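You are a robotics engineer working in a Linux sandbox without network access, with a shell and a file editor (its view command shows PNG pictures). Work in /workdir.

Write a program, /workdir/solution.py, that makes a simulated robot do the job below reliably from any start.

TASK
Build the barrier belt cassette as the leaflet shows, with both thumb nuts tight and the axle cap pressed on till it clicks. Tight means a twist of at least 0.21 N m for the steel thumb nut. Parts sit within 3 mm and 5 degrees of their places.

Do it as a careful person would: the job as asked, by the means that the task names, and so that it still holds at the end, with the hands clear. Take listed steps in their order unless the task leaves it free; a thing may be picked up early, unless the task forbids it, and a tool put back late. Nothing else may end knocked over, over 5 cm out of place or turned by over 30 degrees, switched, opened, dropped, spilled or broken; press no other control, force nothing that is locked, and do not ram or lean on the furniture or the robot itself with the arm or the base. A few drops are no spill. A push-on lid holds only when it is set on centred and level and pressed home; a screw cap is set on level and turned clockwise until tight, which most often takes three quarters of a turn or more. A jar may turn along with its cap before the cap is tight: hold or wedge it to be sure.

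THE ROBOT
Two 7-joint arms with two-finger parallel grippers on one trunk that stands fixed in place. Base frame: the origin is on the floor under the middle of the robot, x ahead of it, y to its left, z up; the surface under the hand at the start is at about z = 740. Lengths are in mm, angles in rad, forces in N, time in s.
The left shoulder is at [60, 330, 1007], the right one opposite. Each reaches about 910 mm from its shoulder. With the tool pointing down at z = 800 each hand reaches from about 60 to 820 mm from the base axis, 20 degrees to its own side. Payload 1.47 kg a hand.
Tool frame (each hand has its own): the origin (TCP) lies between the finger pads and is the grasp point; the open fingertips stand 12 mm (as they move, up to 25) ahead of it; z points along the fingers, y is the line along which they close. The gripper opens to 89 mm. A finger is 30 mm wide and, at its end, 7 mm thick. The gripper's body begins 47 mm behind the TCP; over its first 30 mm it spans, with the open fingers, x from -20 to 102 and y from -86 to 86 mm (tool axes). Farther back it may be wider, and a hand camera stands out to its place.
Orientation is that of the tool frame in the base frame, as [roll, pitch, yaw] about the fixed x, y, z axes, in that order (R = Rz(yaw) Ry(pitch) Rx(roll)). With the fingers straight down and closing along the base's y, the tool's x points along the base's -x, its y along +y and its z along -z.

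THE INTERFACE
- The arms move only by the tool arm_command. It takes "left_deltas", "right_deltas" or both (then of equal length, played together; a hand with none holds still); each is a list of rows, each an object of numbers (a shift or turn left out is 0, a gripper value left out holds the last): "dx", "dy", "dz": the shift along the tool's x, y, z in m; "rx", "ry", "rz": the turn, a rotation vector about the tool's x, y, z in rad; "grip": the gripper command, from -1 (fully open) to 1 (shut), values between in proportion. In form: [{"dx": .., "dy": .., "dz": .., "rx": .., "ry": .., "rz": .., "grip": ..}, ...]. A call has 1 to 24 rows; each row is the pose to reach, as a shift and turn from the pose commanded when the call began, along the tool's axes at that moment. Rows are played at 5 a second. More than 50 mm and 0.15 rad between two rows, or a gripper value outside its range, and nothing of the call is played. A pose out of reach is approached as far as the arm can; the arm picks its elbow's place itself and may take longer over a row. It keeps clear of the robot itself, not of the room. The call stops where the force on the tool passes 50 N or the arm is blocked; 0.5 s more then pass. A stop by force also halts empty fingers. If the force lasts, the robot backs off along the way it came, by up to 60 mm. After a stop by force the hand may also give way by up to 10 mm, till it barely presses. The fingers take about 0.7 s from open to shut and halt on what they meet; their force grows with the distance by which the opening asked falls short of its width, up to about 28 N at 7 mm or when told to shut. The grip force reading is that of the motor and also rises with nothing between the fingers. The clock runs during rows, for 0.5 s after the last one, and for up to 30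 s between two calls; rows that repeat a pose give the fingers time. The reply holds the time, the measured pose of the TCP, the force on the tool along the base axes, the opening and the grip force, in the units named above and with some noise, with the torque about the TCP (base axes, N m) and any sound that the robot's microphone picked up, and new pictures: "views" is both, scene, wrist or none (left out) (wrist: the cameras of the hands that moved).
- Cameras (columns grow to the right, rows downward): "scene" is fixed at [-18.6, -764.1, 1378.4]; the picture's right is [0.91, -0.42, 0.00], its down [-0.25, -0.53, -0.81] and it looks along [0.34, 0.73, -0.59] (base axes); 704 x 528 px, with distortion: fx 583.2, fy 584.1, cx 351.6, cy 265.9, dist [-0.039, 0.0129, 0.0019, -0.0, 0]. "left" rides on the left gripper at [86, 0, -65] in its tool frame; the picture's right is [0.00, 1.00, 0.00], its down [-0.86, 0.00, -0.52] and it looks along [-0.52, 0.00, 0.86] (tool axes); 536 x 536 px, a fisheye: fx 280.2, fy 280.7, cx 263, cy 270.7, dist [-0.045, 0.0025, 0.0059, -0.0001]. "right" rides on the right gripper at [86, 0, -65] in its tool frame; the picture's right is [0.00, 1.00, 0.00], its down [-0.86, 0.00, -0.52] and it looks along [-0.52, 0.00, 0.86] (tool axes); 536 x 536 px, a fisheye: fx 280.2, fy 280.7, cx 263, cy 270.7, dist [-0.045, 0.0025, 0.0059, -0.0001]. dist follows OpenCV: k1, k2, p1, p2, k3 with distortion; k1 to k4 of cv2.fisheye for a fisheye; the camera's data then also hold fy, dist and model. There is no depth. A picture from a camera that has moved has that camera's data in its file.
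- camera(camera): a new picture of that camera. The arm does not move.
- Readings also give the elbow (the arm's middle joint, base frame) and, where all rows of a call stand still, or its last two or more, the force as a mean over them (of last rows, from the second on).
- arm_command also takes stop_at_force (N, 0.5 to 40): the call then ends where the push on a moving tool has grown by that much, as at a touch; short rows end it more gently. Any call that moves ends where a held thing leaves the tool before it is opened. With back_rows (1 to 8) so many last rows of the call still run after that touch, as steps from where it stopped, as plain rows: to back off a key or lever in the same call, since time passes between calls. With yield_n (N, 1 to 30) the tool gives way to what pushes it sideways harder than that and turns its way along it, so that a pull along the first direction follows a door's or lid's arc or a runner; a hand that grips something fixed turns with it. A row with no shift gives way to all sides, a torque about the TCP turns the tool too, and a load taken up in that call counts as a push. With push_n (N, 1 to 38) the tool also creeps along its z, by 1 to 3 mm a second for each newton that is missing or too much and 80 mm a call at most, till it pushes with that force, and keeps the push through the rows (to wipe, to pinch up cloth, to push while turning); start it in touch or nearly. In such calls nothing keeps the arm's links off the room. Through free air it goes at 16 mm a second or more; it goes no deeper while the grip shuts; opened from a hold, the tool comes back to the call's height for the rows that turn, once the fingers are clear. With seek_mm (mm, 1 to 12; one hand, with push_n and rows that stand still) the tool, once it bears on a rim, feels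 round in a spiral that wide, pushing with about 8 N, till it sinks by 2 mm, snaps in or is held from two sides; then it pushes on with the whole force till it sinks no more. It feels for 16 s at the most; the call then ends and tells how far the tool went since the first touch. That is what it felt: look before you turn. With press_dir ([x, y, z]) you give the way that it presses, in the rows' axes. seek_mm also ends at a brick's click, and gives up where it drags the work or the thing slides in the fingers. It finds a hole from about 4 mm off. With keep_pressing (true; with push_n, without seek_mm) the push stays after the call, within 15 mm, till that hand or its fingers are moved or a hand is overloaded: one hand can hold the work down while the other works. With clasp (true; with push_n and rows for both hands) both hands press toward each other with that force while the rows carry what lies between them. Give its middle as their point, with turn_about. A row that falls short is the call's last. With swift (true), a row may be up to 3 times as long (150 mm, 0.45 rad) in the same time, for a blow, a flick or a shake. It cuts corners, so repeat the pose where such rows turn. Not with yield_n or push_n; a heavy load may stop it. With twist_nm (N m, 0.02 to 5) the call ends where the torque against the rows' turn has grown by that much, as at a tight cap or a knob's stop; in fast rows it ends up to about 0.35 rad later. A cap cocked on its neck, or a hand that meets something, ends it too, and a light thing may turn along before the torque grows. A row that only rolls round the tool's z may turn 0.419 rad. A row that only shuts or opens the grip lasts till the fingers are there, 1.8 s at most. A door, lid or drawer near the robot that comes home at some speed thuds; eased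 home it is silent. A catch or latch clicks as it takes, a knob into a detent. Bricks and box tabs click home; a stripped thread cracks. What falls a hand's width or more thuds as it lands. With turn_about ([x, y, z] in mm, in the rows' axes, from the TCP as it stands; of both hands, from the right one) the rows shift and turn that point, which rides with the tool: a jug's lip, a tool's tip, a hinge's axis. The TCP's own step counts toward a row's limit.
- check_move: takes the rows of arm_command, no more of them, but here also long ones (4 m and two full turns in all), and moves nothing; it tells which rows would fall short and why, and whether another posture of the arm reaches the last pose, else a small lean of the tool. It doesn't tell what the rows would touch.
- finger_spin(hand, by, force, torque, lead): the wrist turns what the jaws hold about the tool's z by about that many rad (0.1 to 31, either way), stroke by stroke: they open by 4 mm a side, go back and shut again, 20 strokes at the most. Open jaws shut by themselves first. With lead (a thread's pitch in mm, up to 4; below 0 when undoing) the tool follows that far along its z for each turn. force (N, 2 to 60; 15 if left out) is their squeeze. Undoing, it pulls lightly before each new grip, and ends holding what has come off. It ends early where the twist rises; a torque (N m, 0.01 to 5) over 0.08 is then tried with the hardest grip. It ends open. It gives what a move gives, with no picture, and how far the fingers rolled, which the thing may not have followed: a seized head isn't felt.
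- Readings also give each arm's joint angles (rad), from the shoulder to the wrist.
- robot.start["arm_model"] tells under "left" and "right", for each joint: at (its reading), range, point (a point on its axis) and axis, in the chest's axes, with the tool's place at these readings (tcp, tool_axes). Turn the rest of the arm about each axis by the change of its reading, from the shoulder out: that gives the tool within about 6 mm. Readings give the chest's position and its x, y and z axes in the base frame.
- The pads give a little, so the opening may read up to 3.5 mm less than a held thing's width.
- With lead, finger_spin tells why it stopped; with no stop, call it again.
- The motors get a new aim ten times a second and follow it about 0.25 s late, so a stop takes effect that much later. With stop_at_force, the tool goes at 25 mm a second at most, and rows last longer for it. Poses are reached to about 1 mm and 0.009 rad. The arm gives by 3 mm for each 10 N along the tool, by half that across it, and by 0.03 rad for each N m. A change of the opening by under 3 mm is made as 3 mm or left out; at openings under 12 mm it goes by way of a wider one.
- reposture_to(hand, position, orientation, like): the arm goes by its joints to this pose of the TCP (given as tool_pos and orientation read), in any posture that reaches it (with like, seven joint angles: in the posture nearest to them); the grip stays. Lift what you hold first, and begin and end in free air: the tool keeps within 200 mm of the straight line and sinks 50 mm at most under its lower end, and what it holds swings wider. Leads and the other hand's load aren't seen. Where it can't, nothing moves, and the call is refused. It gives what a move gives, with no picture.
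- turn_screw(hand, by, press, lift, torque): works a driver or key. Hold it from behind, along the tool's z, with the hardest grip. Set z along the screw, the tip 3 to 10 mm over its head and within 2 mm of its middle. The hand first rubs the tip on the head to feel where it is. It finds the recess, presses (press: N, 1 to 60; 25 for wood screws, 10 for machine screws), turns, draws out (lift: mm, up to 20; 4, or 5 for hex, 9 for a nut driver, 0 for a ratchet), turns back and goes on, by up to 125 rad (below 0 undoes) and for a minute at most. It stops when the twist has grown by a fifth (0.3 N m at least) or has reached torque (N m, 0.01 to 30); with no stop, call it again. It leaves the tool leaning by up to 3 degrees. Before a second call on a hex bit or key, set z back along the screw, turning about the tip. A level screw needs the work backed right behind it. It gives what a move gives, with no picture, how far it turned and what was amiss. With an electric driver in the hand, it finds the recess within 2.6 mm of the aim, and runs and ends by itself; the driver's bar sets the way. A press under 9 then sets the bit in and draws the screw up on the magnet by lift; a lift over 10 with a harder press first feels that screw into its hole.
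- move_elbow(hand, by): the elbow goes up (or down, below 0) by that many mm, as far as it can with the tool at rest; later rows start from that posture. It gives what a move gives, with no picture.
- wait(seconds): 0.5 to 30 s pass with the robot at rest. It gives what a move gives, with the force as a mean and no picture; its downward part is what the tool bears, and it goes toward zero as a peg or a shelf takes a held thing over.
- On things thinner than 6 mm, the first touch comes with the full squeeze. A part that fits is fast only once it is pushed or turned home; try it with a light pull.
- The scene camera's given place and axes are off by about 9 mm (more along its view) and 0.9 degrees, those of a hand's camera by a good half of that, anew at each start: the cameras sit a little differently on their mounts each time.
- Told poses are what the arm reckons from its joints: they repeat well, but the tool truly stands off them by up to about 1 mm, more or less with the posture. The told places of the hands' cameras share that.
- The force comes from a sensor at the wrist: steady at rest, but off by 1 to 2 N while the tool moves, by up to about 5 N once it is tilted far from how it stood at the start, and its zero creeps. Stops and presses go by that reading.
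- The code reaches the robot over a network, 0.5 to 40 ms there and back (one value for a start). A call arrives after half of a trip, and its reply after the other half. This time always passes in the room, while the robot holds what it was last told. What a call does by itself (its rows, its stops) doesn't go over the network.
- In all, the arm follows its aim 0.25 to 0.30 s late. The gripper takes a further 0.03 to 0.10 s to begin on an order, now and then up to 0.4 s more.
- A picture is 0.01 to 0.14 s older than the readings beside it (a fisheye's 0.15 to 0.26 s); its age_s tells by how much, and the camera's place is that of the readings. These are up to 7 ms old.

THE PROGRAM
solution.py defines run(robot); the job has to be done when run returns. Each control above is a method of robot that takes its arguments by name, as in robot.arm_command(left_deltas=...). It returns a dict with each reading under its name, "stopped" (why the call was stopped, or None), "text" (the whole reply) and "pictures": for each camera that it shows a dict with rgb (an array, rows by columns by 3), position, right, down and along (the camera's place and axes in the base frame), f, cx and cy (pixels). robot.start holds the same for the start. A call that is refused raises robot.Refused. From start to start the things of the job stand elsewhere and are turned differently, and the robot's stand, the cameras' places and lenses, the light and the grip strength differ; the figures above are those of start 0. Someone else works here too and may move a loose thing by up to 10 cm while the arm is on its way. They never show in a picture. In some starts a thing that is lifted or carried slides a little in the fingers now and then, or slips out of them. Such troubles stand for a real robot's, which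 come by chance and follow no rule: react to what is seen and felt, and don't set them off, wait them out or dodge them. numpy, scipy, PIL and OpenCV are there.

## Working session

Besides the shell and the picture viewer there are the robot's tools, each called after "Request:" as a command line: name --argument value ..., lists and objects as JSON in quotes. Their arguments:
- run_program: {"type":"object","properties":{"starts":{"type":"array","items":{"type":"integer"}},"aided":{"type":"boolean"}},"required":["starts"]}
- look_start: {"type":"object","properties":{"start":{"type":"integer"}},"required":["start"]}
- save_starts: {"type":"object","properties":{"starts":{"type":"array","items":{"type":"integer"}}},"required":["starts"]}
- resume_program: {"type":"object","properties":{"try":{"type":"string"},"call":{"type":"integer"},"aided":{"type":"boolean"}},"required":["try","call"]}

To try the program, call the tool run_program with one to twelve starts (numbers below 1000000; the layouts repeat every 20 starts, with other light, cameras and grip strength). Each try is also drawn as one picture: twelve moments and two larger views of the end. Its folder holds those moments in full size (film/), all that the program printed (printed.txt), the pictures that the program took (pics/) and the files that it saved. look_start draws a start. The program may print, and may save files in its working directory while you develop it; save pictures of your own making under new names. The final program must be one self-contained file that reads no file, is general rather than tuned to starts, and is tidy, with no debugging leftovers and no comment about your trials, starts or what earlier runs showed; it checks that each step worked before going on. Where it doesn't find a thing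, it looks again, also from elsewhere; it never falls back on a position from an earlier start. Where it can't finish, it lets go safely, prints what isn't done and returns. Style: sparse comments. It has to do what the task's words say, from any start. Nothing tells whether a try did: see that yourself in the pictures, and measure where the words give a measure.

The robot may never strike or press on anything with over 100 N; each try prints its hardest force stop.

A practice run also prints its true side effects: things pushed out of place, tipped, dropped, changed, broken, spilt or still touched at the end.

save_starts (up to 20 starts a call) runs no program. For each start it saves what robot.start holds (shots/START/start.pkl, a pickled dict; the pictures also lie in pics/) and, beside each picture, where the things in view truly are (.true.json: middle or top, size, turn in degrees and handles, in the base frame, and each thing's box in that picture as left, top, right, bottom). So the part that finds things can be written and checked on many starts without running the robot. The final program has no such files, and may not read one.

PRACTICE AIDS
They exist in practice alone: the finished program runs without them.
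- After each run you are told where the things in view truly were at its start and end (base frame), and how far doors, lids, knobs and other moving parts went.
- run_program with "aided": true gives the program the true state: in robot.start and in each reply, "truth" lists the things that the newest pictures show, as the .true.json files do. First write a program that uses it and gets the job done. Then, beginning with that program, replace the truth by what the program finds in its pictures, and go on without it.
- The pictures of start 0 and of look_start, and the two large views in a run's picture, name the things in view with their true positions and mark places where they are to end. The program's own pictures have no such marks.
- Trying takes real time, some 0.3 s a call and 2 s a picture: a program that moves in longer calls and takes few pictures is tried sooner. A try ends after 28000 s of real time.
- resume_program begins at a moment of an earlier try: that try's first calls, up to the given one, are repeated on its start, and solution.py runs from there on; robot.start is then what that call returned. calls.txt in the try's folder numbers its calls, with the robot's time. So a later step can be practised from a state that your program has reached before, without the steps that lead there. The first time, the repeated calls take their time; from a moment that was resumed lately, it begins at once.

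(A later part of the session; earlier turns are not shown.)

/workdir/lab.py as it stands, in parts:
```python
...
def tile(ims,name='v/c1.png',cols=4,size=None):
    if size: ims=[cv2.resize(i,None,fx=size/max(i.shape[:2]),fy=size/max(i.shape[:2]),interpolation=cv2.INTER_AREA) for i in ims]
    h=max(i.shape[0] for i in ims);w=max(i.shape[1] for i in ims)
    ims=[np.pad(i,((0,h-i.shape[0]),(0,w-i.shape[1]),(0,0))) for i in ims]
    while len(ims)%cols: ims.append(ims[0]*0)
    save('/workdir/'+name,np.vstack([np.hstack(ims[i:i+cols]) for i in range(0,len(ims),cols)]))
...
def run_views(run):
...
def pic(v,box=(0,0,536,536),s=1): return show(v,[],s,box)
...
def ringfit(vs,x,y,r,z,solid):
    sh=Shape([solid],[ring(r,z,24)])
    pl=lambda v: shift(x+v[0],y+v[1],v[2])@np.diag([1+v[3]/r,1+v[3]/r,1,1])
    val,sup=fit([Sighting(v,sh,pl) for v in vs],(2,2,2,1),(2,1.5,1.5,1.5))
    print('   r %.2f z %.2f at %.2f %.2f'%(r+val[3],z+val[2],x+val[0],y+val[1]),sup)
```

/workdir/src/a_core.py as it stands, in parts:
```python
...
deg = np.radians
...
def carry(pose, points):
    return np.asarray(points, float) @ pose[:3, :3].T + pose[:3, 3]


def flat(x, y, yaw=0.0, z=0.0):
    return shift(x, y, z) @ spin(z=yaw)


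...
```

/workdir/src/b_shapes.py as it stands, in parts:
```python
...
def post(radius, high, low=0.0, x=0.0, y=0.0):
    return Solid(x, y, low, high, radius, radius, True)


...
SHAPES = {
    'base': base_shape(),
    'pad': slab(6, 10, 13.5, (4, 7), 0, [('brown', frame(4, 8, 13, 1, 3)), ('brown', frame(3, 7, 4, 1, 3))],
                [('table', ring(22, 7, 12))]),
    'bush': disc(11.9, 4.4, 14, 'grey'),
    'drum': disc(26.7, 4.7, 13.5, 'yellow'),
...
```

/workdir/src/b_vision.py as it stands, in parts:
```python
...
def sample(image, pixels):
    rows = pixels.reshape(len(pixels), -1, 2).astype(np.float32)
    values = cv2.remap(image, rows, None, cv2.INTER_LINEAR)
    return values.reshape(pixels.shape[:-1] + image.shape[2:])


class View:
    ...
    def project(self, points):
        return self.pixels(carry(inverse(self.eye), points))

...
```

```bash
cd /workdir; cat runs/013_start0/log.txt | cut -c1-400 | grep -v -E "lifted|~~|\^\^|File" | tail -n +27
```

```text
[332]   base (385.5 29.9 -0.3 @90.7) 0.71
[332]   seated (-0.1 -0.0 -0.4 @0.0) 0.57 1.00
[332] 12 panel right (438.4 -355.5 12.0 @-177.9) rolls [185.99 137.39] 487.60
[337]   near panel (440.8 -355.1 12.0 @1.3) 2.02
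[337]   follow (440.9 -355.1 12.0 @-178.7) 0.67 1.00
[339]   near panel (440.1 -355.6 12.0 @1.2) 1.77
[339]   follow (440.1 -355.6 12.1 @-178.8) 0.58 1.00
[341]   gripped 4.10 [ 0.2  0.2 -0.3] [ 0.65 -0.6   0.25  0.   -0.   -0.  ]
[346]   held [-0.08  0.25 -0.05  0.06 -0.17 -0.07] [0.71]
[346]   base (385.6 31.0 -0.3 @91.1) 0.75
[350]   held [-0.31 -0.15 -0.01  0.07 -0.02  0.22] [0.57]
[350]   base (385.4 30.4 -0.1 @91.2) 0.61
[352]   enter 0 0 False 21.84 [ 0.22 -0.89  0.6 ] [-0.1   0.03 -0.01]
[354]   enter 0.64 0.64 False 22.95 [ 0.52 -0.58  0.  ] [-0.08  0.01 -0.01]
[356]   enter -0.64 0.64 True 17.75 [ 0.42 -0.99  0.61] [-0.07 -0.02 -0.02]
[358]   lowered False 12.34 12.00 [ 0.13 -1.   -0.3 ]
[362]   base (385.5 30.9 -0.7 @91.2) 0.71
[362]   seated (0.1 0.3 0.7 @0.2) 0.52 1.00
[362] 13 panel right (437.9 -254.2 12.0 @-178.9) rolls [169.71 218.43] 529.50
[366]   near panel (438.8 -255.2 12.0 @1.6) 1.67
[366]   follow (439.3 -255.1 12.0 @-178.3) 0.50 1.00
[368]   near panel (438.3 -255.3 12.0 @1.2) 2.26
[368]   follow (437.2 -255.4 12.0 @-178.8) 0.74 1.00
[370]   gripped 4.10 [-0.2  0.4 -0.6] [ 0.35 -0.09 -0.15  0.   -0.   -0.  ]
[375]   held [ 0.19  0.38 -0.07  0.03 -0.08  0.22] [0.58]
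[375]   base (385.9 32.2 0.6 @91.1) 0.76
[379]   held [-0.75  0.06 -0.33 -0.05 -0.19  0.02] [0.56]
[379]   base (385.7 31.9 0.2 @91.1) 0.71
[381]   enter 0 0 False 22.89 [ 0.11 -0.3   0.1 ] [-0.11  0.04 -0.02]
[383]   enter 0.64 0.64 False 23.89 [ 0.31 -0.29  0.2 ] [-0.07 -0.06 -0.01]
[385]   enter -0.64 0.64 False 22.99 [0.49 0.22 0.3 ] [-0.08 -0.07 -0.02]
[387]   enter -0.64 -0.64 False 22.60 [ 0.51 -0.19  0.5 ] [-0.1   0.02 -0.02]
[389]   enter 0.64 -0.64 False 24.49 [ 0.41 -0.29  0.1 ] [-0.13 -0.01 -0.01]
[391]   enter 1.27 1.27 False 24.09 [ 0.4  -0.09  0.  ] [-0.01 -0.06 -0.02]
[393]   enter -1.27 1.27 True 16.99 [0.89 0.32 0.2 ] [-0.08 -0.04 -0.11]
[395]   lowered False 12.30 12.00 [ 0.11 -0.5   0.3 ]
[399]   base (385.6 32.0 0.1 @91.1) 0.72
[399]   seated (-0.2 1.4 0.4 @1.8) 0.66 1.00
[399] 14 panel right (439.3 -306.4 12.0 @-179.4) rolls [177.04 129.18] 578.90
[403]   near panel (435.0 -303.9 12.0 @4.6) 1.63
[403]   follow (435.0 -303.9 12.0 @-175.5) 0.52 1.00
[405]   near panel (439.7 -305.7 12.0 @1.8) 1.08
[405]   follow (437.9 -305.7 12.1 @-178.9) 0.76 1.00
[407]   gripped 4.10 [0.  0.7 0. ] [ 0.24 -0.48  0.25 -0.01  0.   -0.  ]
[412]   held [ 0.41  0.21  0.02 -0.04  0.01 -0.53] [0.63]
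[412]   base (386.6 31.2 0.4 @91.3) 0.70
[416]   held [-0.35 -0.04 -0.06  0.02  0.01  0.09] [0.5]
[416]   base (386.3 31.2 0.3 @91.0) 0.64
[418]   enter 0 0 True 17.50 [-1.98 -1.33  0.2 ] [0.01 0.19 0.04]
[420]   lowered False 11.70 12.00 [-0.78 -1.01 -0.1 ]
[424]   base (386.3 31.4 0.6 @91.1) 0.70
[424]   seated (0.4 -0.5 -0.1 @-0.2) 0.61 1.00
[424] 15 lid left (477.6 215.6 0.0 @103.3) rolls [118.66 133.56] 612.20
[429]   near lid (478.2 214.8 0.0 @13.3) 1.90
[429]   follow (478.2 214.7 -0.1 @103.3) 0.99 1.00
[431]   near lid (477.7 215.3 0.0 @13.5) 1.24
[431]   follow (477.6 215.7 -0.4 @103.4) 0.89 1.00
[433]   gripped 32.10 [0.6 0.1 0.1] [-0.37  0.47 -0.01 -0.    0.   -0.01]
[438]   held [ 0.24 -0.63 -0.3   0.06 -0.   -0.11] [0.7]
[438]   base (385.7 30.5 0.9 @90.8) 0.64
[440]   enter 0 0 True 129.86 [-0.39 -0.41  1.2 ] [-0.03  0.05  0.  ]
[442]   lowered True 105.06 105.50 [-0.9  -0.41 -2.8 ]
[446]   base (385.5 29.9 0.5 @90.8) 0.76
[446]   seated (0.4 -0.3 -0.9 @-0.3) 0.82 1.00
[446] 16 nut left (501.2 393.2 0.0 @75.0) rolls [ 66.85 169.65] 640.20
[450]   near nut (501.9 392.8 0.0 @0.0) 1.41
[450]   follow (501.9 392.8 0.0 @75.0) 1.00 1.00
[452]   near nut (501.8 393.5 0.0 @0.0) 1.44
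[452]   follow (501.8 393.5 0.1 @75.0) 1.00 1.00
[454]   gripped 28.80 [0.4 0.2 0.2] [ 0.03 -0.29 -0.18  0.   -0.    0.  ]
[459]   held [-0.09 -0.77  0.41  0.06  0.26 -0.  ] [1.]
[459]   base (385.6 30.6 0.3 @90.4) 0.65
[461]   held [ 0.24  0.15  0.07 -0.    0.08  0.  ] [1.]
[461]   base (385.8 30.9 -0.8 @90.6) 0.69
[463]   enter 0 0 False 124.52 [-0.06 -0.21  0.6 ] [-0.06  0.08  0.  ]
[465]     > finger_spin fingers rolled: 18.151 strokes: 7
[465]   spun (49.0 -48.1 121.0 @-95.5) 44.40 [0.  0.3 0.4] ['stopped', 'text', 'time_s', 'left_tool_pos', 'left_orientation', 'left_contact_force', 'left_mean force', 'left_torque', 'left_finger_gap', 'left_grasp_force', 'left_joint angles', 'left_elbow', 'right_tool_pos', 'right_orientation', 'right_contact_force', 'right_mean force', 'right_torque', 'right_finger_gap', 'right_grasp_force', 'righ
[467]     > finger_spin fingers rolled: 15.708 strokes: 6
[467]   spun (48.7 -48.1 118.1 @-95.2) 44.40 [0.2 0.1 0.3] ['stopped', 'text', 'time_s', 'left_tool_pos', 'left_orientation', 'left_contact_force', 'left_mean force', 'left_torque', 'left_finger_gap', 'left_grasp_force', 'left_joint angles', 'left_elbow', 'right_tool_pos', 'right_orientation', 'right_contact_force', 'right_mean force', 'right_torque', 'right_finger_gap', 'right_grasp_force', 'righ
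[469]     > finger_spin fingers rolled: 6.353 strokes: 5 stopped: the twist at the wrist rose to the torque asked for
[469]   spun (48.5 -48.8 116.4 @67.4) 44.40 [0.1 0.2 0.4] ['stopped', 'text', 'time_s', 'left_tool_pos', 'left_orientation', 'left_contact_force', 'left_mean force', 'left_torque', 'left_finger_gap', 'left_grasp_force', 'left_joint angles', 'left_elbow', 'right_tool_pos', 'right_orientation', 'right_contact_force', 'right_mean force', 'right_torque', 'right_finger_gap', 'right_grasp_force', 'right
[473]   base (386.0 30.5 -0.3 @90.6) 0.69
[473]   seated (-0.5 -0.3 1.7 @-0.0) 0.94 1.00
[473] 17 nut left (425.3 446.7 0.0 @90.0) rolls [ 72.29 187.07] 827.70
[477]   near nut (426.1 446.4 0.0 @0.0) 1.40
[477]   follow (426.1 446.4 -0.0 @90.0) 1.00 1.00
[479]   near nut (425.4 447.8 0.0 @-0.0) 1.41
[479]   follow (425.4 447.7 -0.1 @90.0) 1.00 1.00
[481]   gripped 30.00 [0.3 0.3 0.2] [ 0.64  0.47  0.32  0.   -0.    0.  ]
[486]   held [ 0.44 -0.19  0.17  0.04  0.11  0.  ] [1.]
[486]   base (385.9 30.6 0.1 @91.0) 0.70
[488]   held [ 0.08 -0.13  0.13  0.03  0.16  0.  ] [0.94]
[488]   base (385.3 30.1 -0.1 @91.0) 0.65
[490]   enter 0 0 True 120.59 [ 0.08 -0.35  0.1 ] [-0.03  0.03  0.  ]
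[492]     > finger_spin fingers rolled: 18.5 strokes: 7
[492]   spun (-49.1 48.1 116.8 @-115.7) 45.20 [0.2 0.2 0.3] ['stopped', 'text', 'time_s', 'left_tool_pos', 'left_orientation', 'left_contact_force', 'left_mean force', 'left_torque', 'left_finger_gap', 'left_grasp_force', 'left_joint angles', 'left_elbow', 'right_tool_pos', 'right_orientation', 'right_contact_force', 'right_mean force', 'right_torque', 'right_finger_gap', 'right_grasp_force', 'rig
[494]     > finger_spin fingers rolled: 15.708 strokes: 6
[494]   spun (-49.2 48.3 115.3 @-116.2) 45.20 [0.4 0.6 0.4] ['stopped', 'text', 'time_s', 'left_tool_pos', 'left_orientation', 'left_contact_force', 'left_mean force', 'left_torque', 'left_finger_gap', 'left_grasp_force', 'left_joint angles', 'left_elbow', 'right_tool_pos', 'right_orientation', 'right_contact_force', 'right_mean force', 'right_torque', 'right_finger_gap', 'right_grasp_force', 'rig
[496]     > finger_spin fingers rolled: 6.772 strokes: 5 stopped: the twist at the wrist rose to the torque asked for
[496]   spun (-48.4 50.6 113.6 @89.2) 45.60 [0.6 0.2 0.3] ['stopped', 'text', 'time_s', 'left_tool_pos', 'left_orientation', 'left_contact_force', 'left_mean force', 'left_torque', 'left_finger_gap', 'left_grasp_force', 'left_joint angles', 'left_elbow', 'right_tool_pos', 'right_orientation', 'right_contact_force', 'right_mean force', 'right_torque', 'right_finger_gap', 'right_grasp_force', 'right
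[500]   base (385.3 30.8 -0.4 @90.8) 0.83
[500]   seated (-0.4 0.1 0.1 @0.0) 0.94 1.00
[500] 18 cap right (365.1 -185.7 0.0 @90.0) rolls [64.69 72.87] 1023.70
[505]   near cap (364.3 -187.3 0.0 @-0.0) 1.70
[505]   follow (364.3 -187.3 -0.0 @90.0) 0.87 0.99
[507]   near cap (363.8 -187.4 0.0 @-0.0) 1.17
[507]   follow (363.8 -187.5 -0.1 @90.0) 0.63 1.00
[509]   gripped 21.60 [-0.1  0.5 -0.4] [ 0.05 -0.21 -0.24 -0.    0.   -0.  ]
[514]   held [ 0.79  0.1   0.22  0.    0.08 -0.  ] [0.38]
[514]   base (385.4 30.5 -0.2 @91.4) 0.83
[516]   held [-0.11  0.05 -0.04 -0.    0.05  0.  ] [0.29]
[516]   base (385.0 31.3 -0.3 @91.3) 0.80
[518]   enter 0 0 False 135.29 [0.2  0.24 0.2 ] [-0.11 -0.03 -0.01]
[524]   touch (385.1 32.0 168.5 @121.2)
[525]   pressed (385.2 32.4 167.1 @121.2) [-11.6 -12.1  37.8]
[529]   base (385.2 31.8 -0.9 @91.3) 0.89
[529]   seated (-0.3 0.1 -0.7 @-0.0) 0.90 1.00
```

View /workdir/runs/013_start0/film.png

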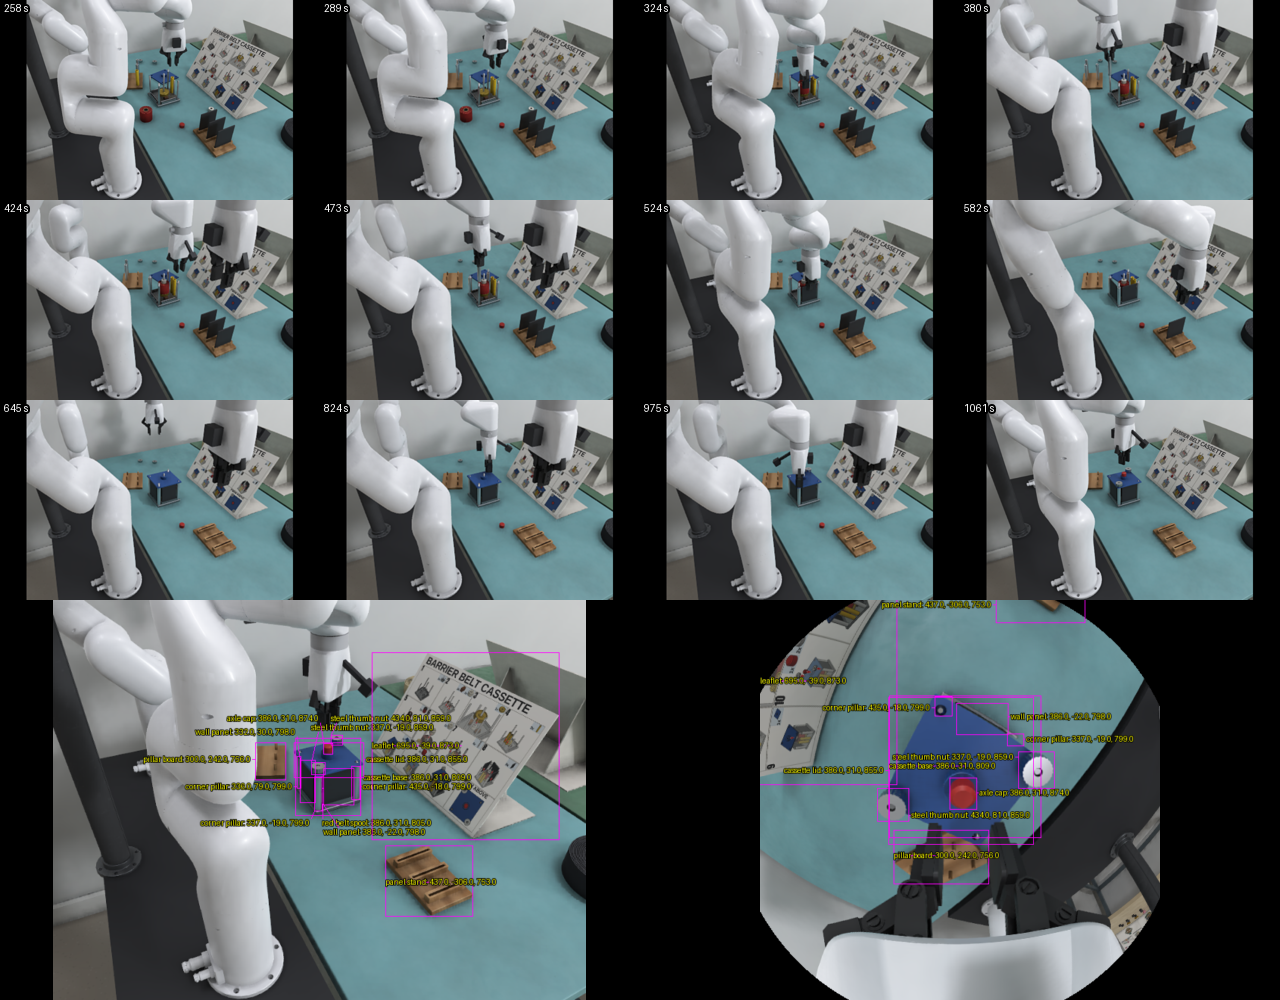

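```bash
cd /workdir && python3 - <<'E'
from lab import *
V=run_views('013')
tile([pic(V[c],(168,170,368,450),3) for c in (339,346,350,368,375,379)],cols=3,size=740)
E
```

```text
(no output)
```

View /workdir/v/c1.png

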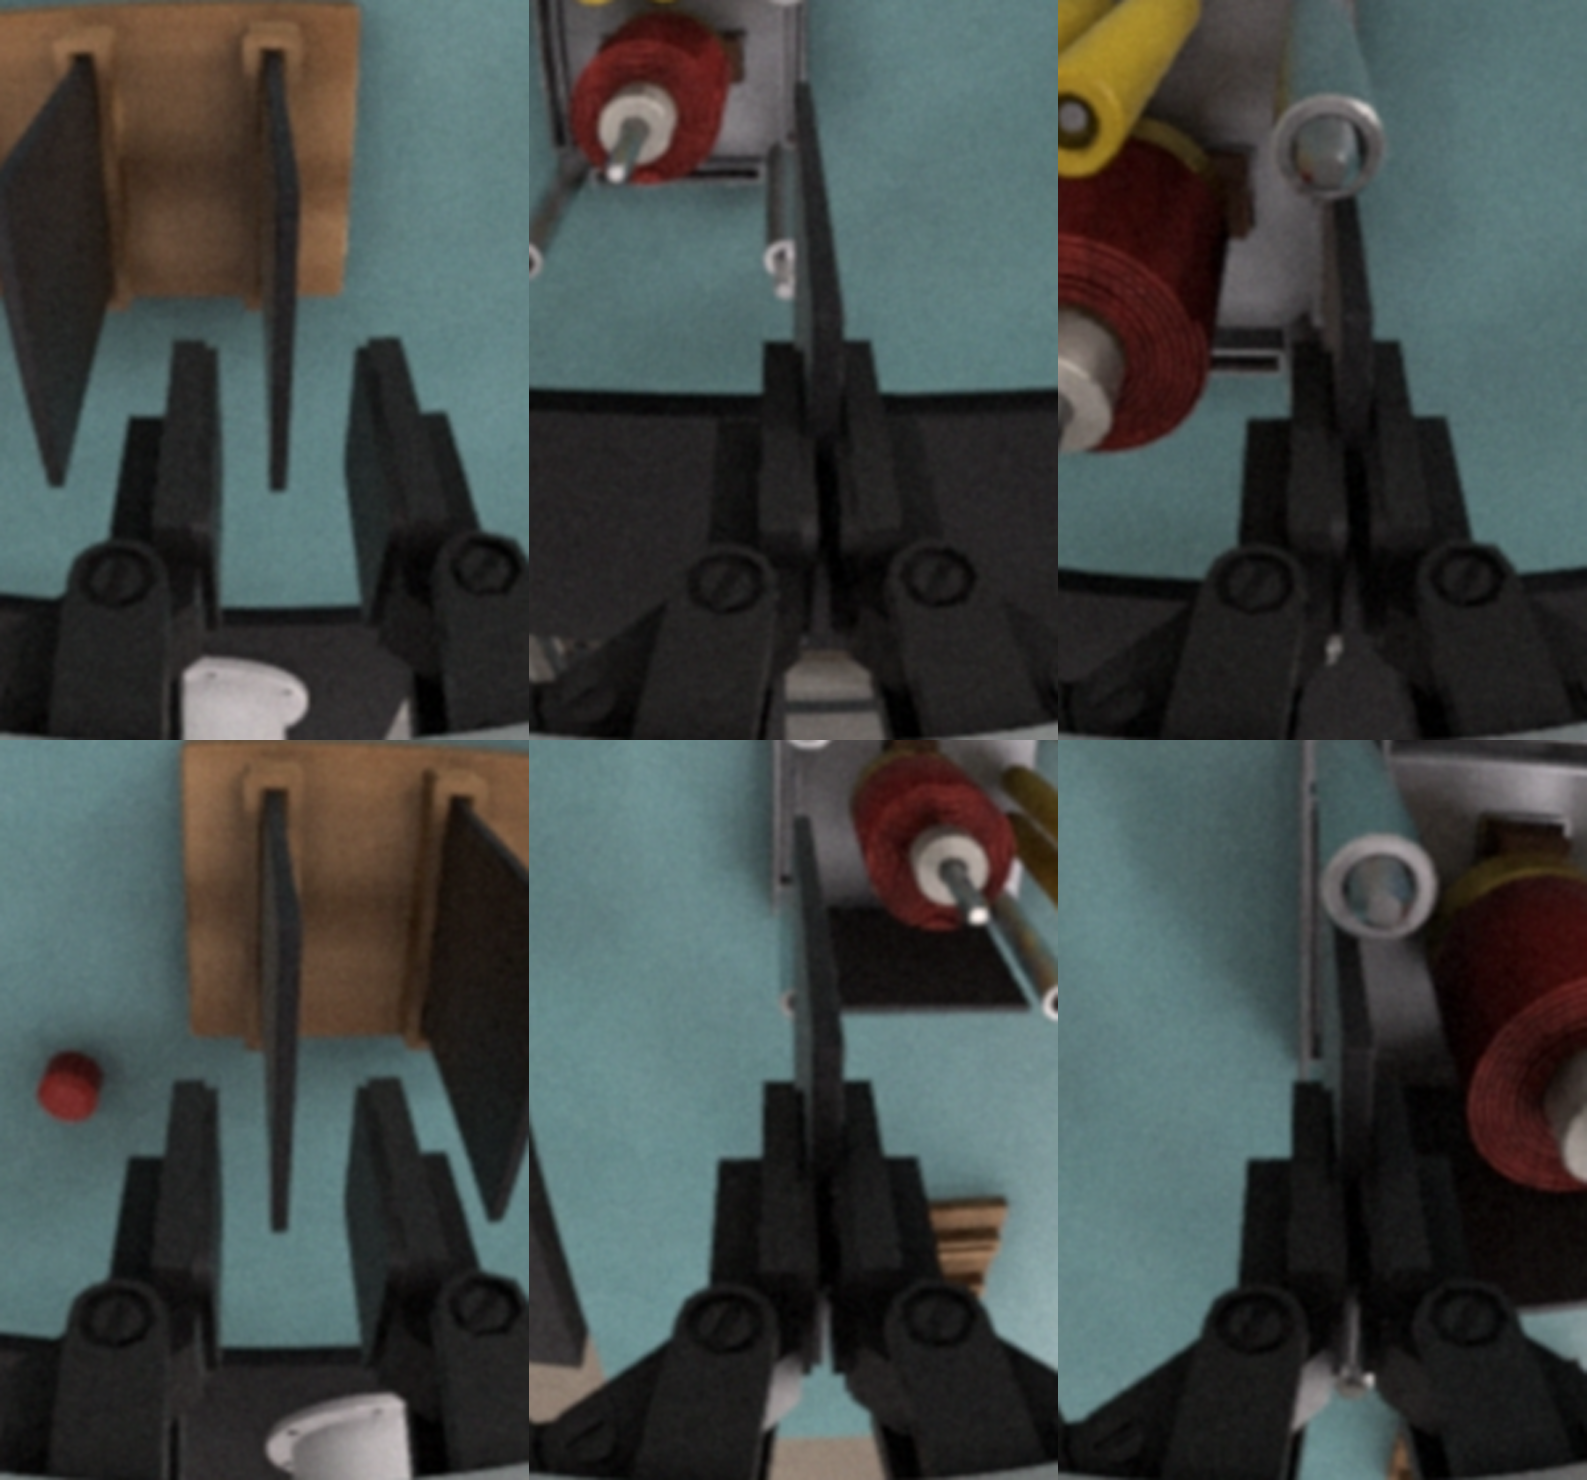

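```bash
cd /workdir && python3 - <<'E'
from lab import *
V=run_views('013')
# panel end edges: where are they?
S=SHAPES['panel']
def profile(v,pose,end,z,label):
    xs=np.arange(30,44,.25)*end
    P=np.array([[carry(pose,(x,y,z)) for y in (-.7,0,.7)] for x in xs])
    g=sample(v.image,v.project(P)).mean(1);d=np.linalg.norm(g[4:]-g[:-4],axis=1);i=d.argmax()
    print(label,end,z,'edge at',xs[2:-2][i],int(d[i]))
for c,p in ((337,flat(437.7,-355.6,deg(-178.8),12)),(339,flat(437.7,-355.6,deg(-178.8),12)),(366,flat(437.2,-255.4,deg(-178.8),12)),(368,flat(437.2,-255.4,deg(-178.8),12)),(403,flat(437.5,-305.7,deg(-178.8),12)),(405,flat(437.5,-305.7,deg(-178.8),12))):
    profile(V[c],p,1,92,c);profile(V[c],p,-1,12,c)
tile([pic(V[c],(168,170,368,450),3) for c in (505,507,510,514,521,529)],cols=3,size=600)
print(list(V)[-12:])
E
```

```text
337 1 92 edge at 35.25 39
337 -1 12 edge at -40.0 43
339 1 92 edge at 35.75 53
339 -1 12 edge at -39.5 71
366 1 92 edge at 36.5 48
366 -1 12 edge at -38.75 46
368 1 92 edge at 36.75 51
368 -1 12 edge at -39.0 55
403 1 92 edge at 36.25 36
403 -1 12 edge at -39.5 53
405 1 92 edge at 36.5 56
405 -1 12 edge at -39.25 55Traceback (most recent call last):
  File "<stdin>", line 12, in <module>
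KeyError: 521
```

View /workdir/v/c1.png

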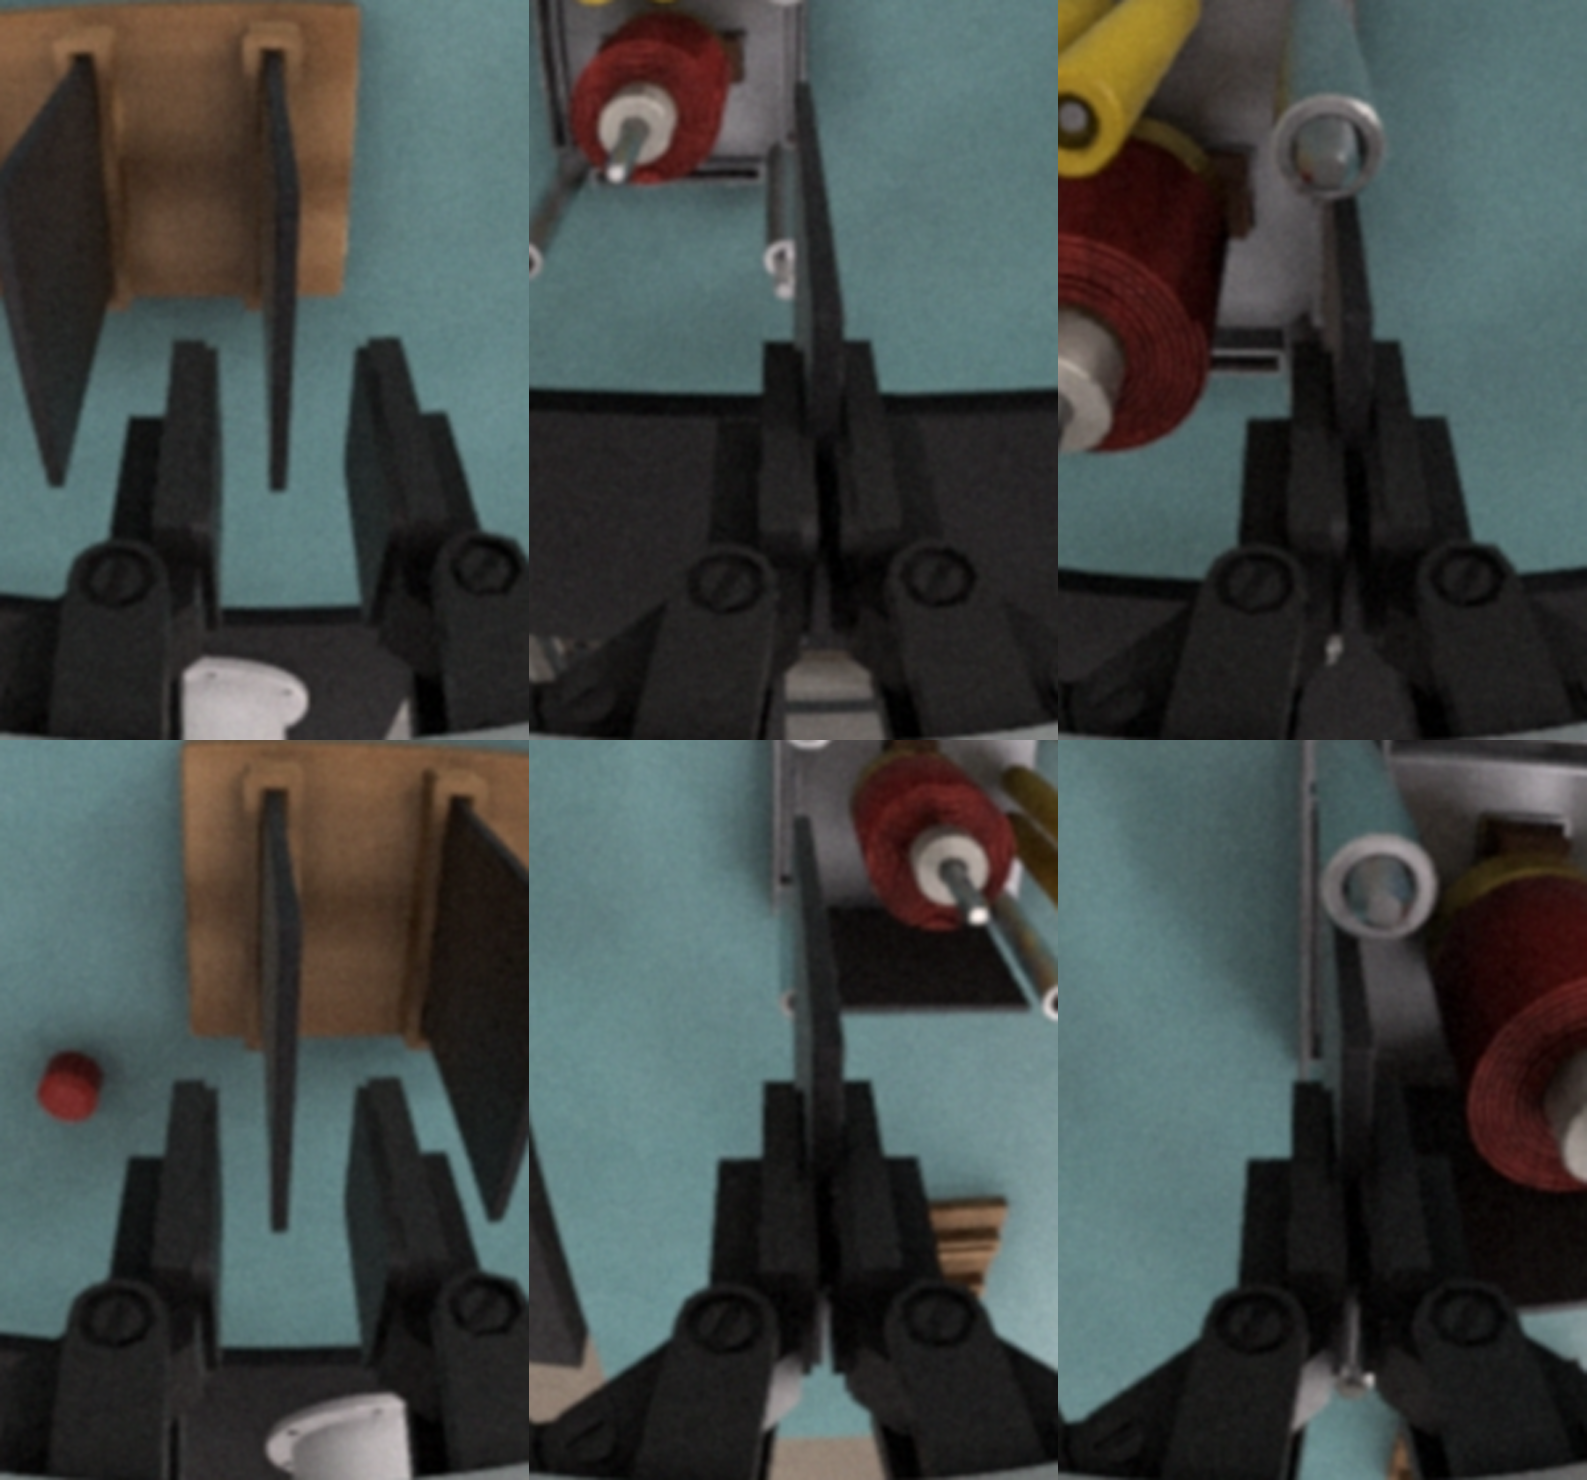

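```bash
cd /workdir && rm v/c1.png; python3 - <<'E'
from lab import *
V=run_views('013')
tile([pic(V[c],(188,230,348,420),3) for c in (505,507,510,516,519,522,529,455)],cols=4,size=400)
for r in (11,10): ringfit([V[505],V[507]],364,-187.4,r,16,post(9,15))
for r in (14.6,4.1): ringfit([V[450],V[452]],501.8,393.2,r,16.3,post(9,15))
E
```

```text
   r 10.72 z 15.84 at 363.85 -187.45 [0.96 1.  ]
   r 10.72 z 15.84 at 363.85 -187.43 [0.96 1.  ]
   r 14.47 z 17.56 at 501.63 392.51 [1. 1.]
   r 4.04 z 17.42 at 501.66 392.62 [1. 1.]
```

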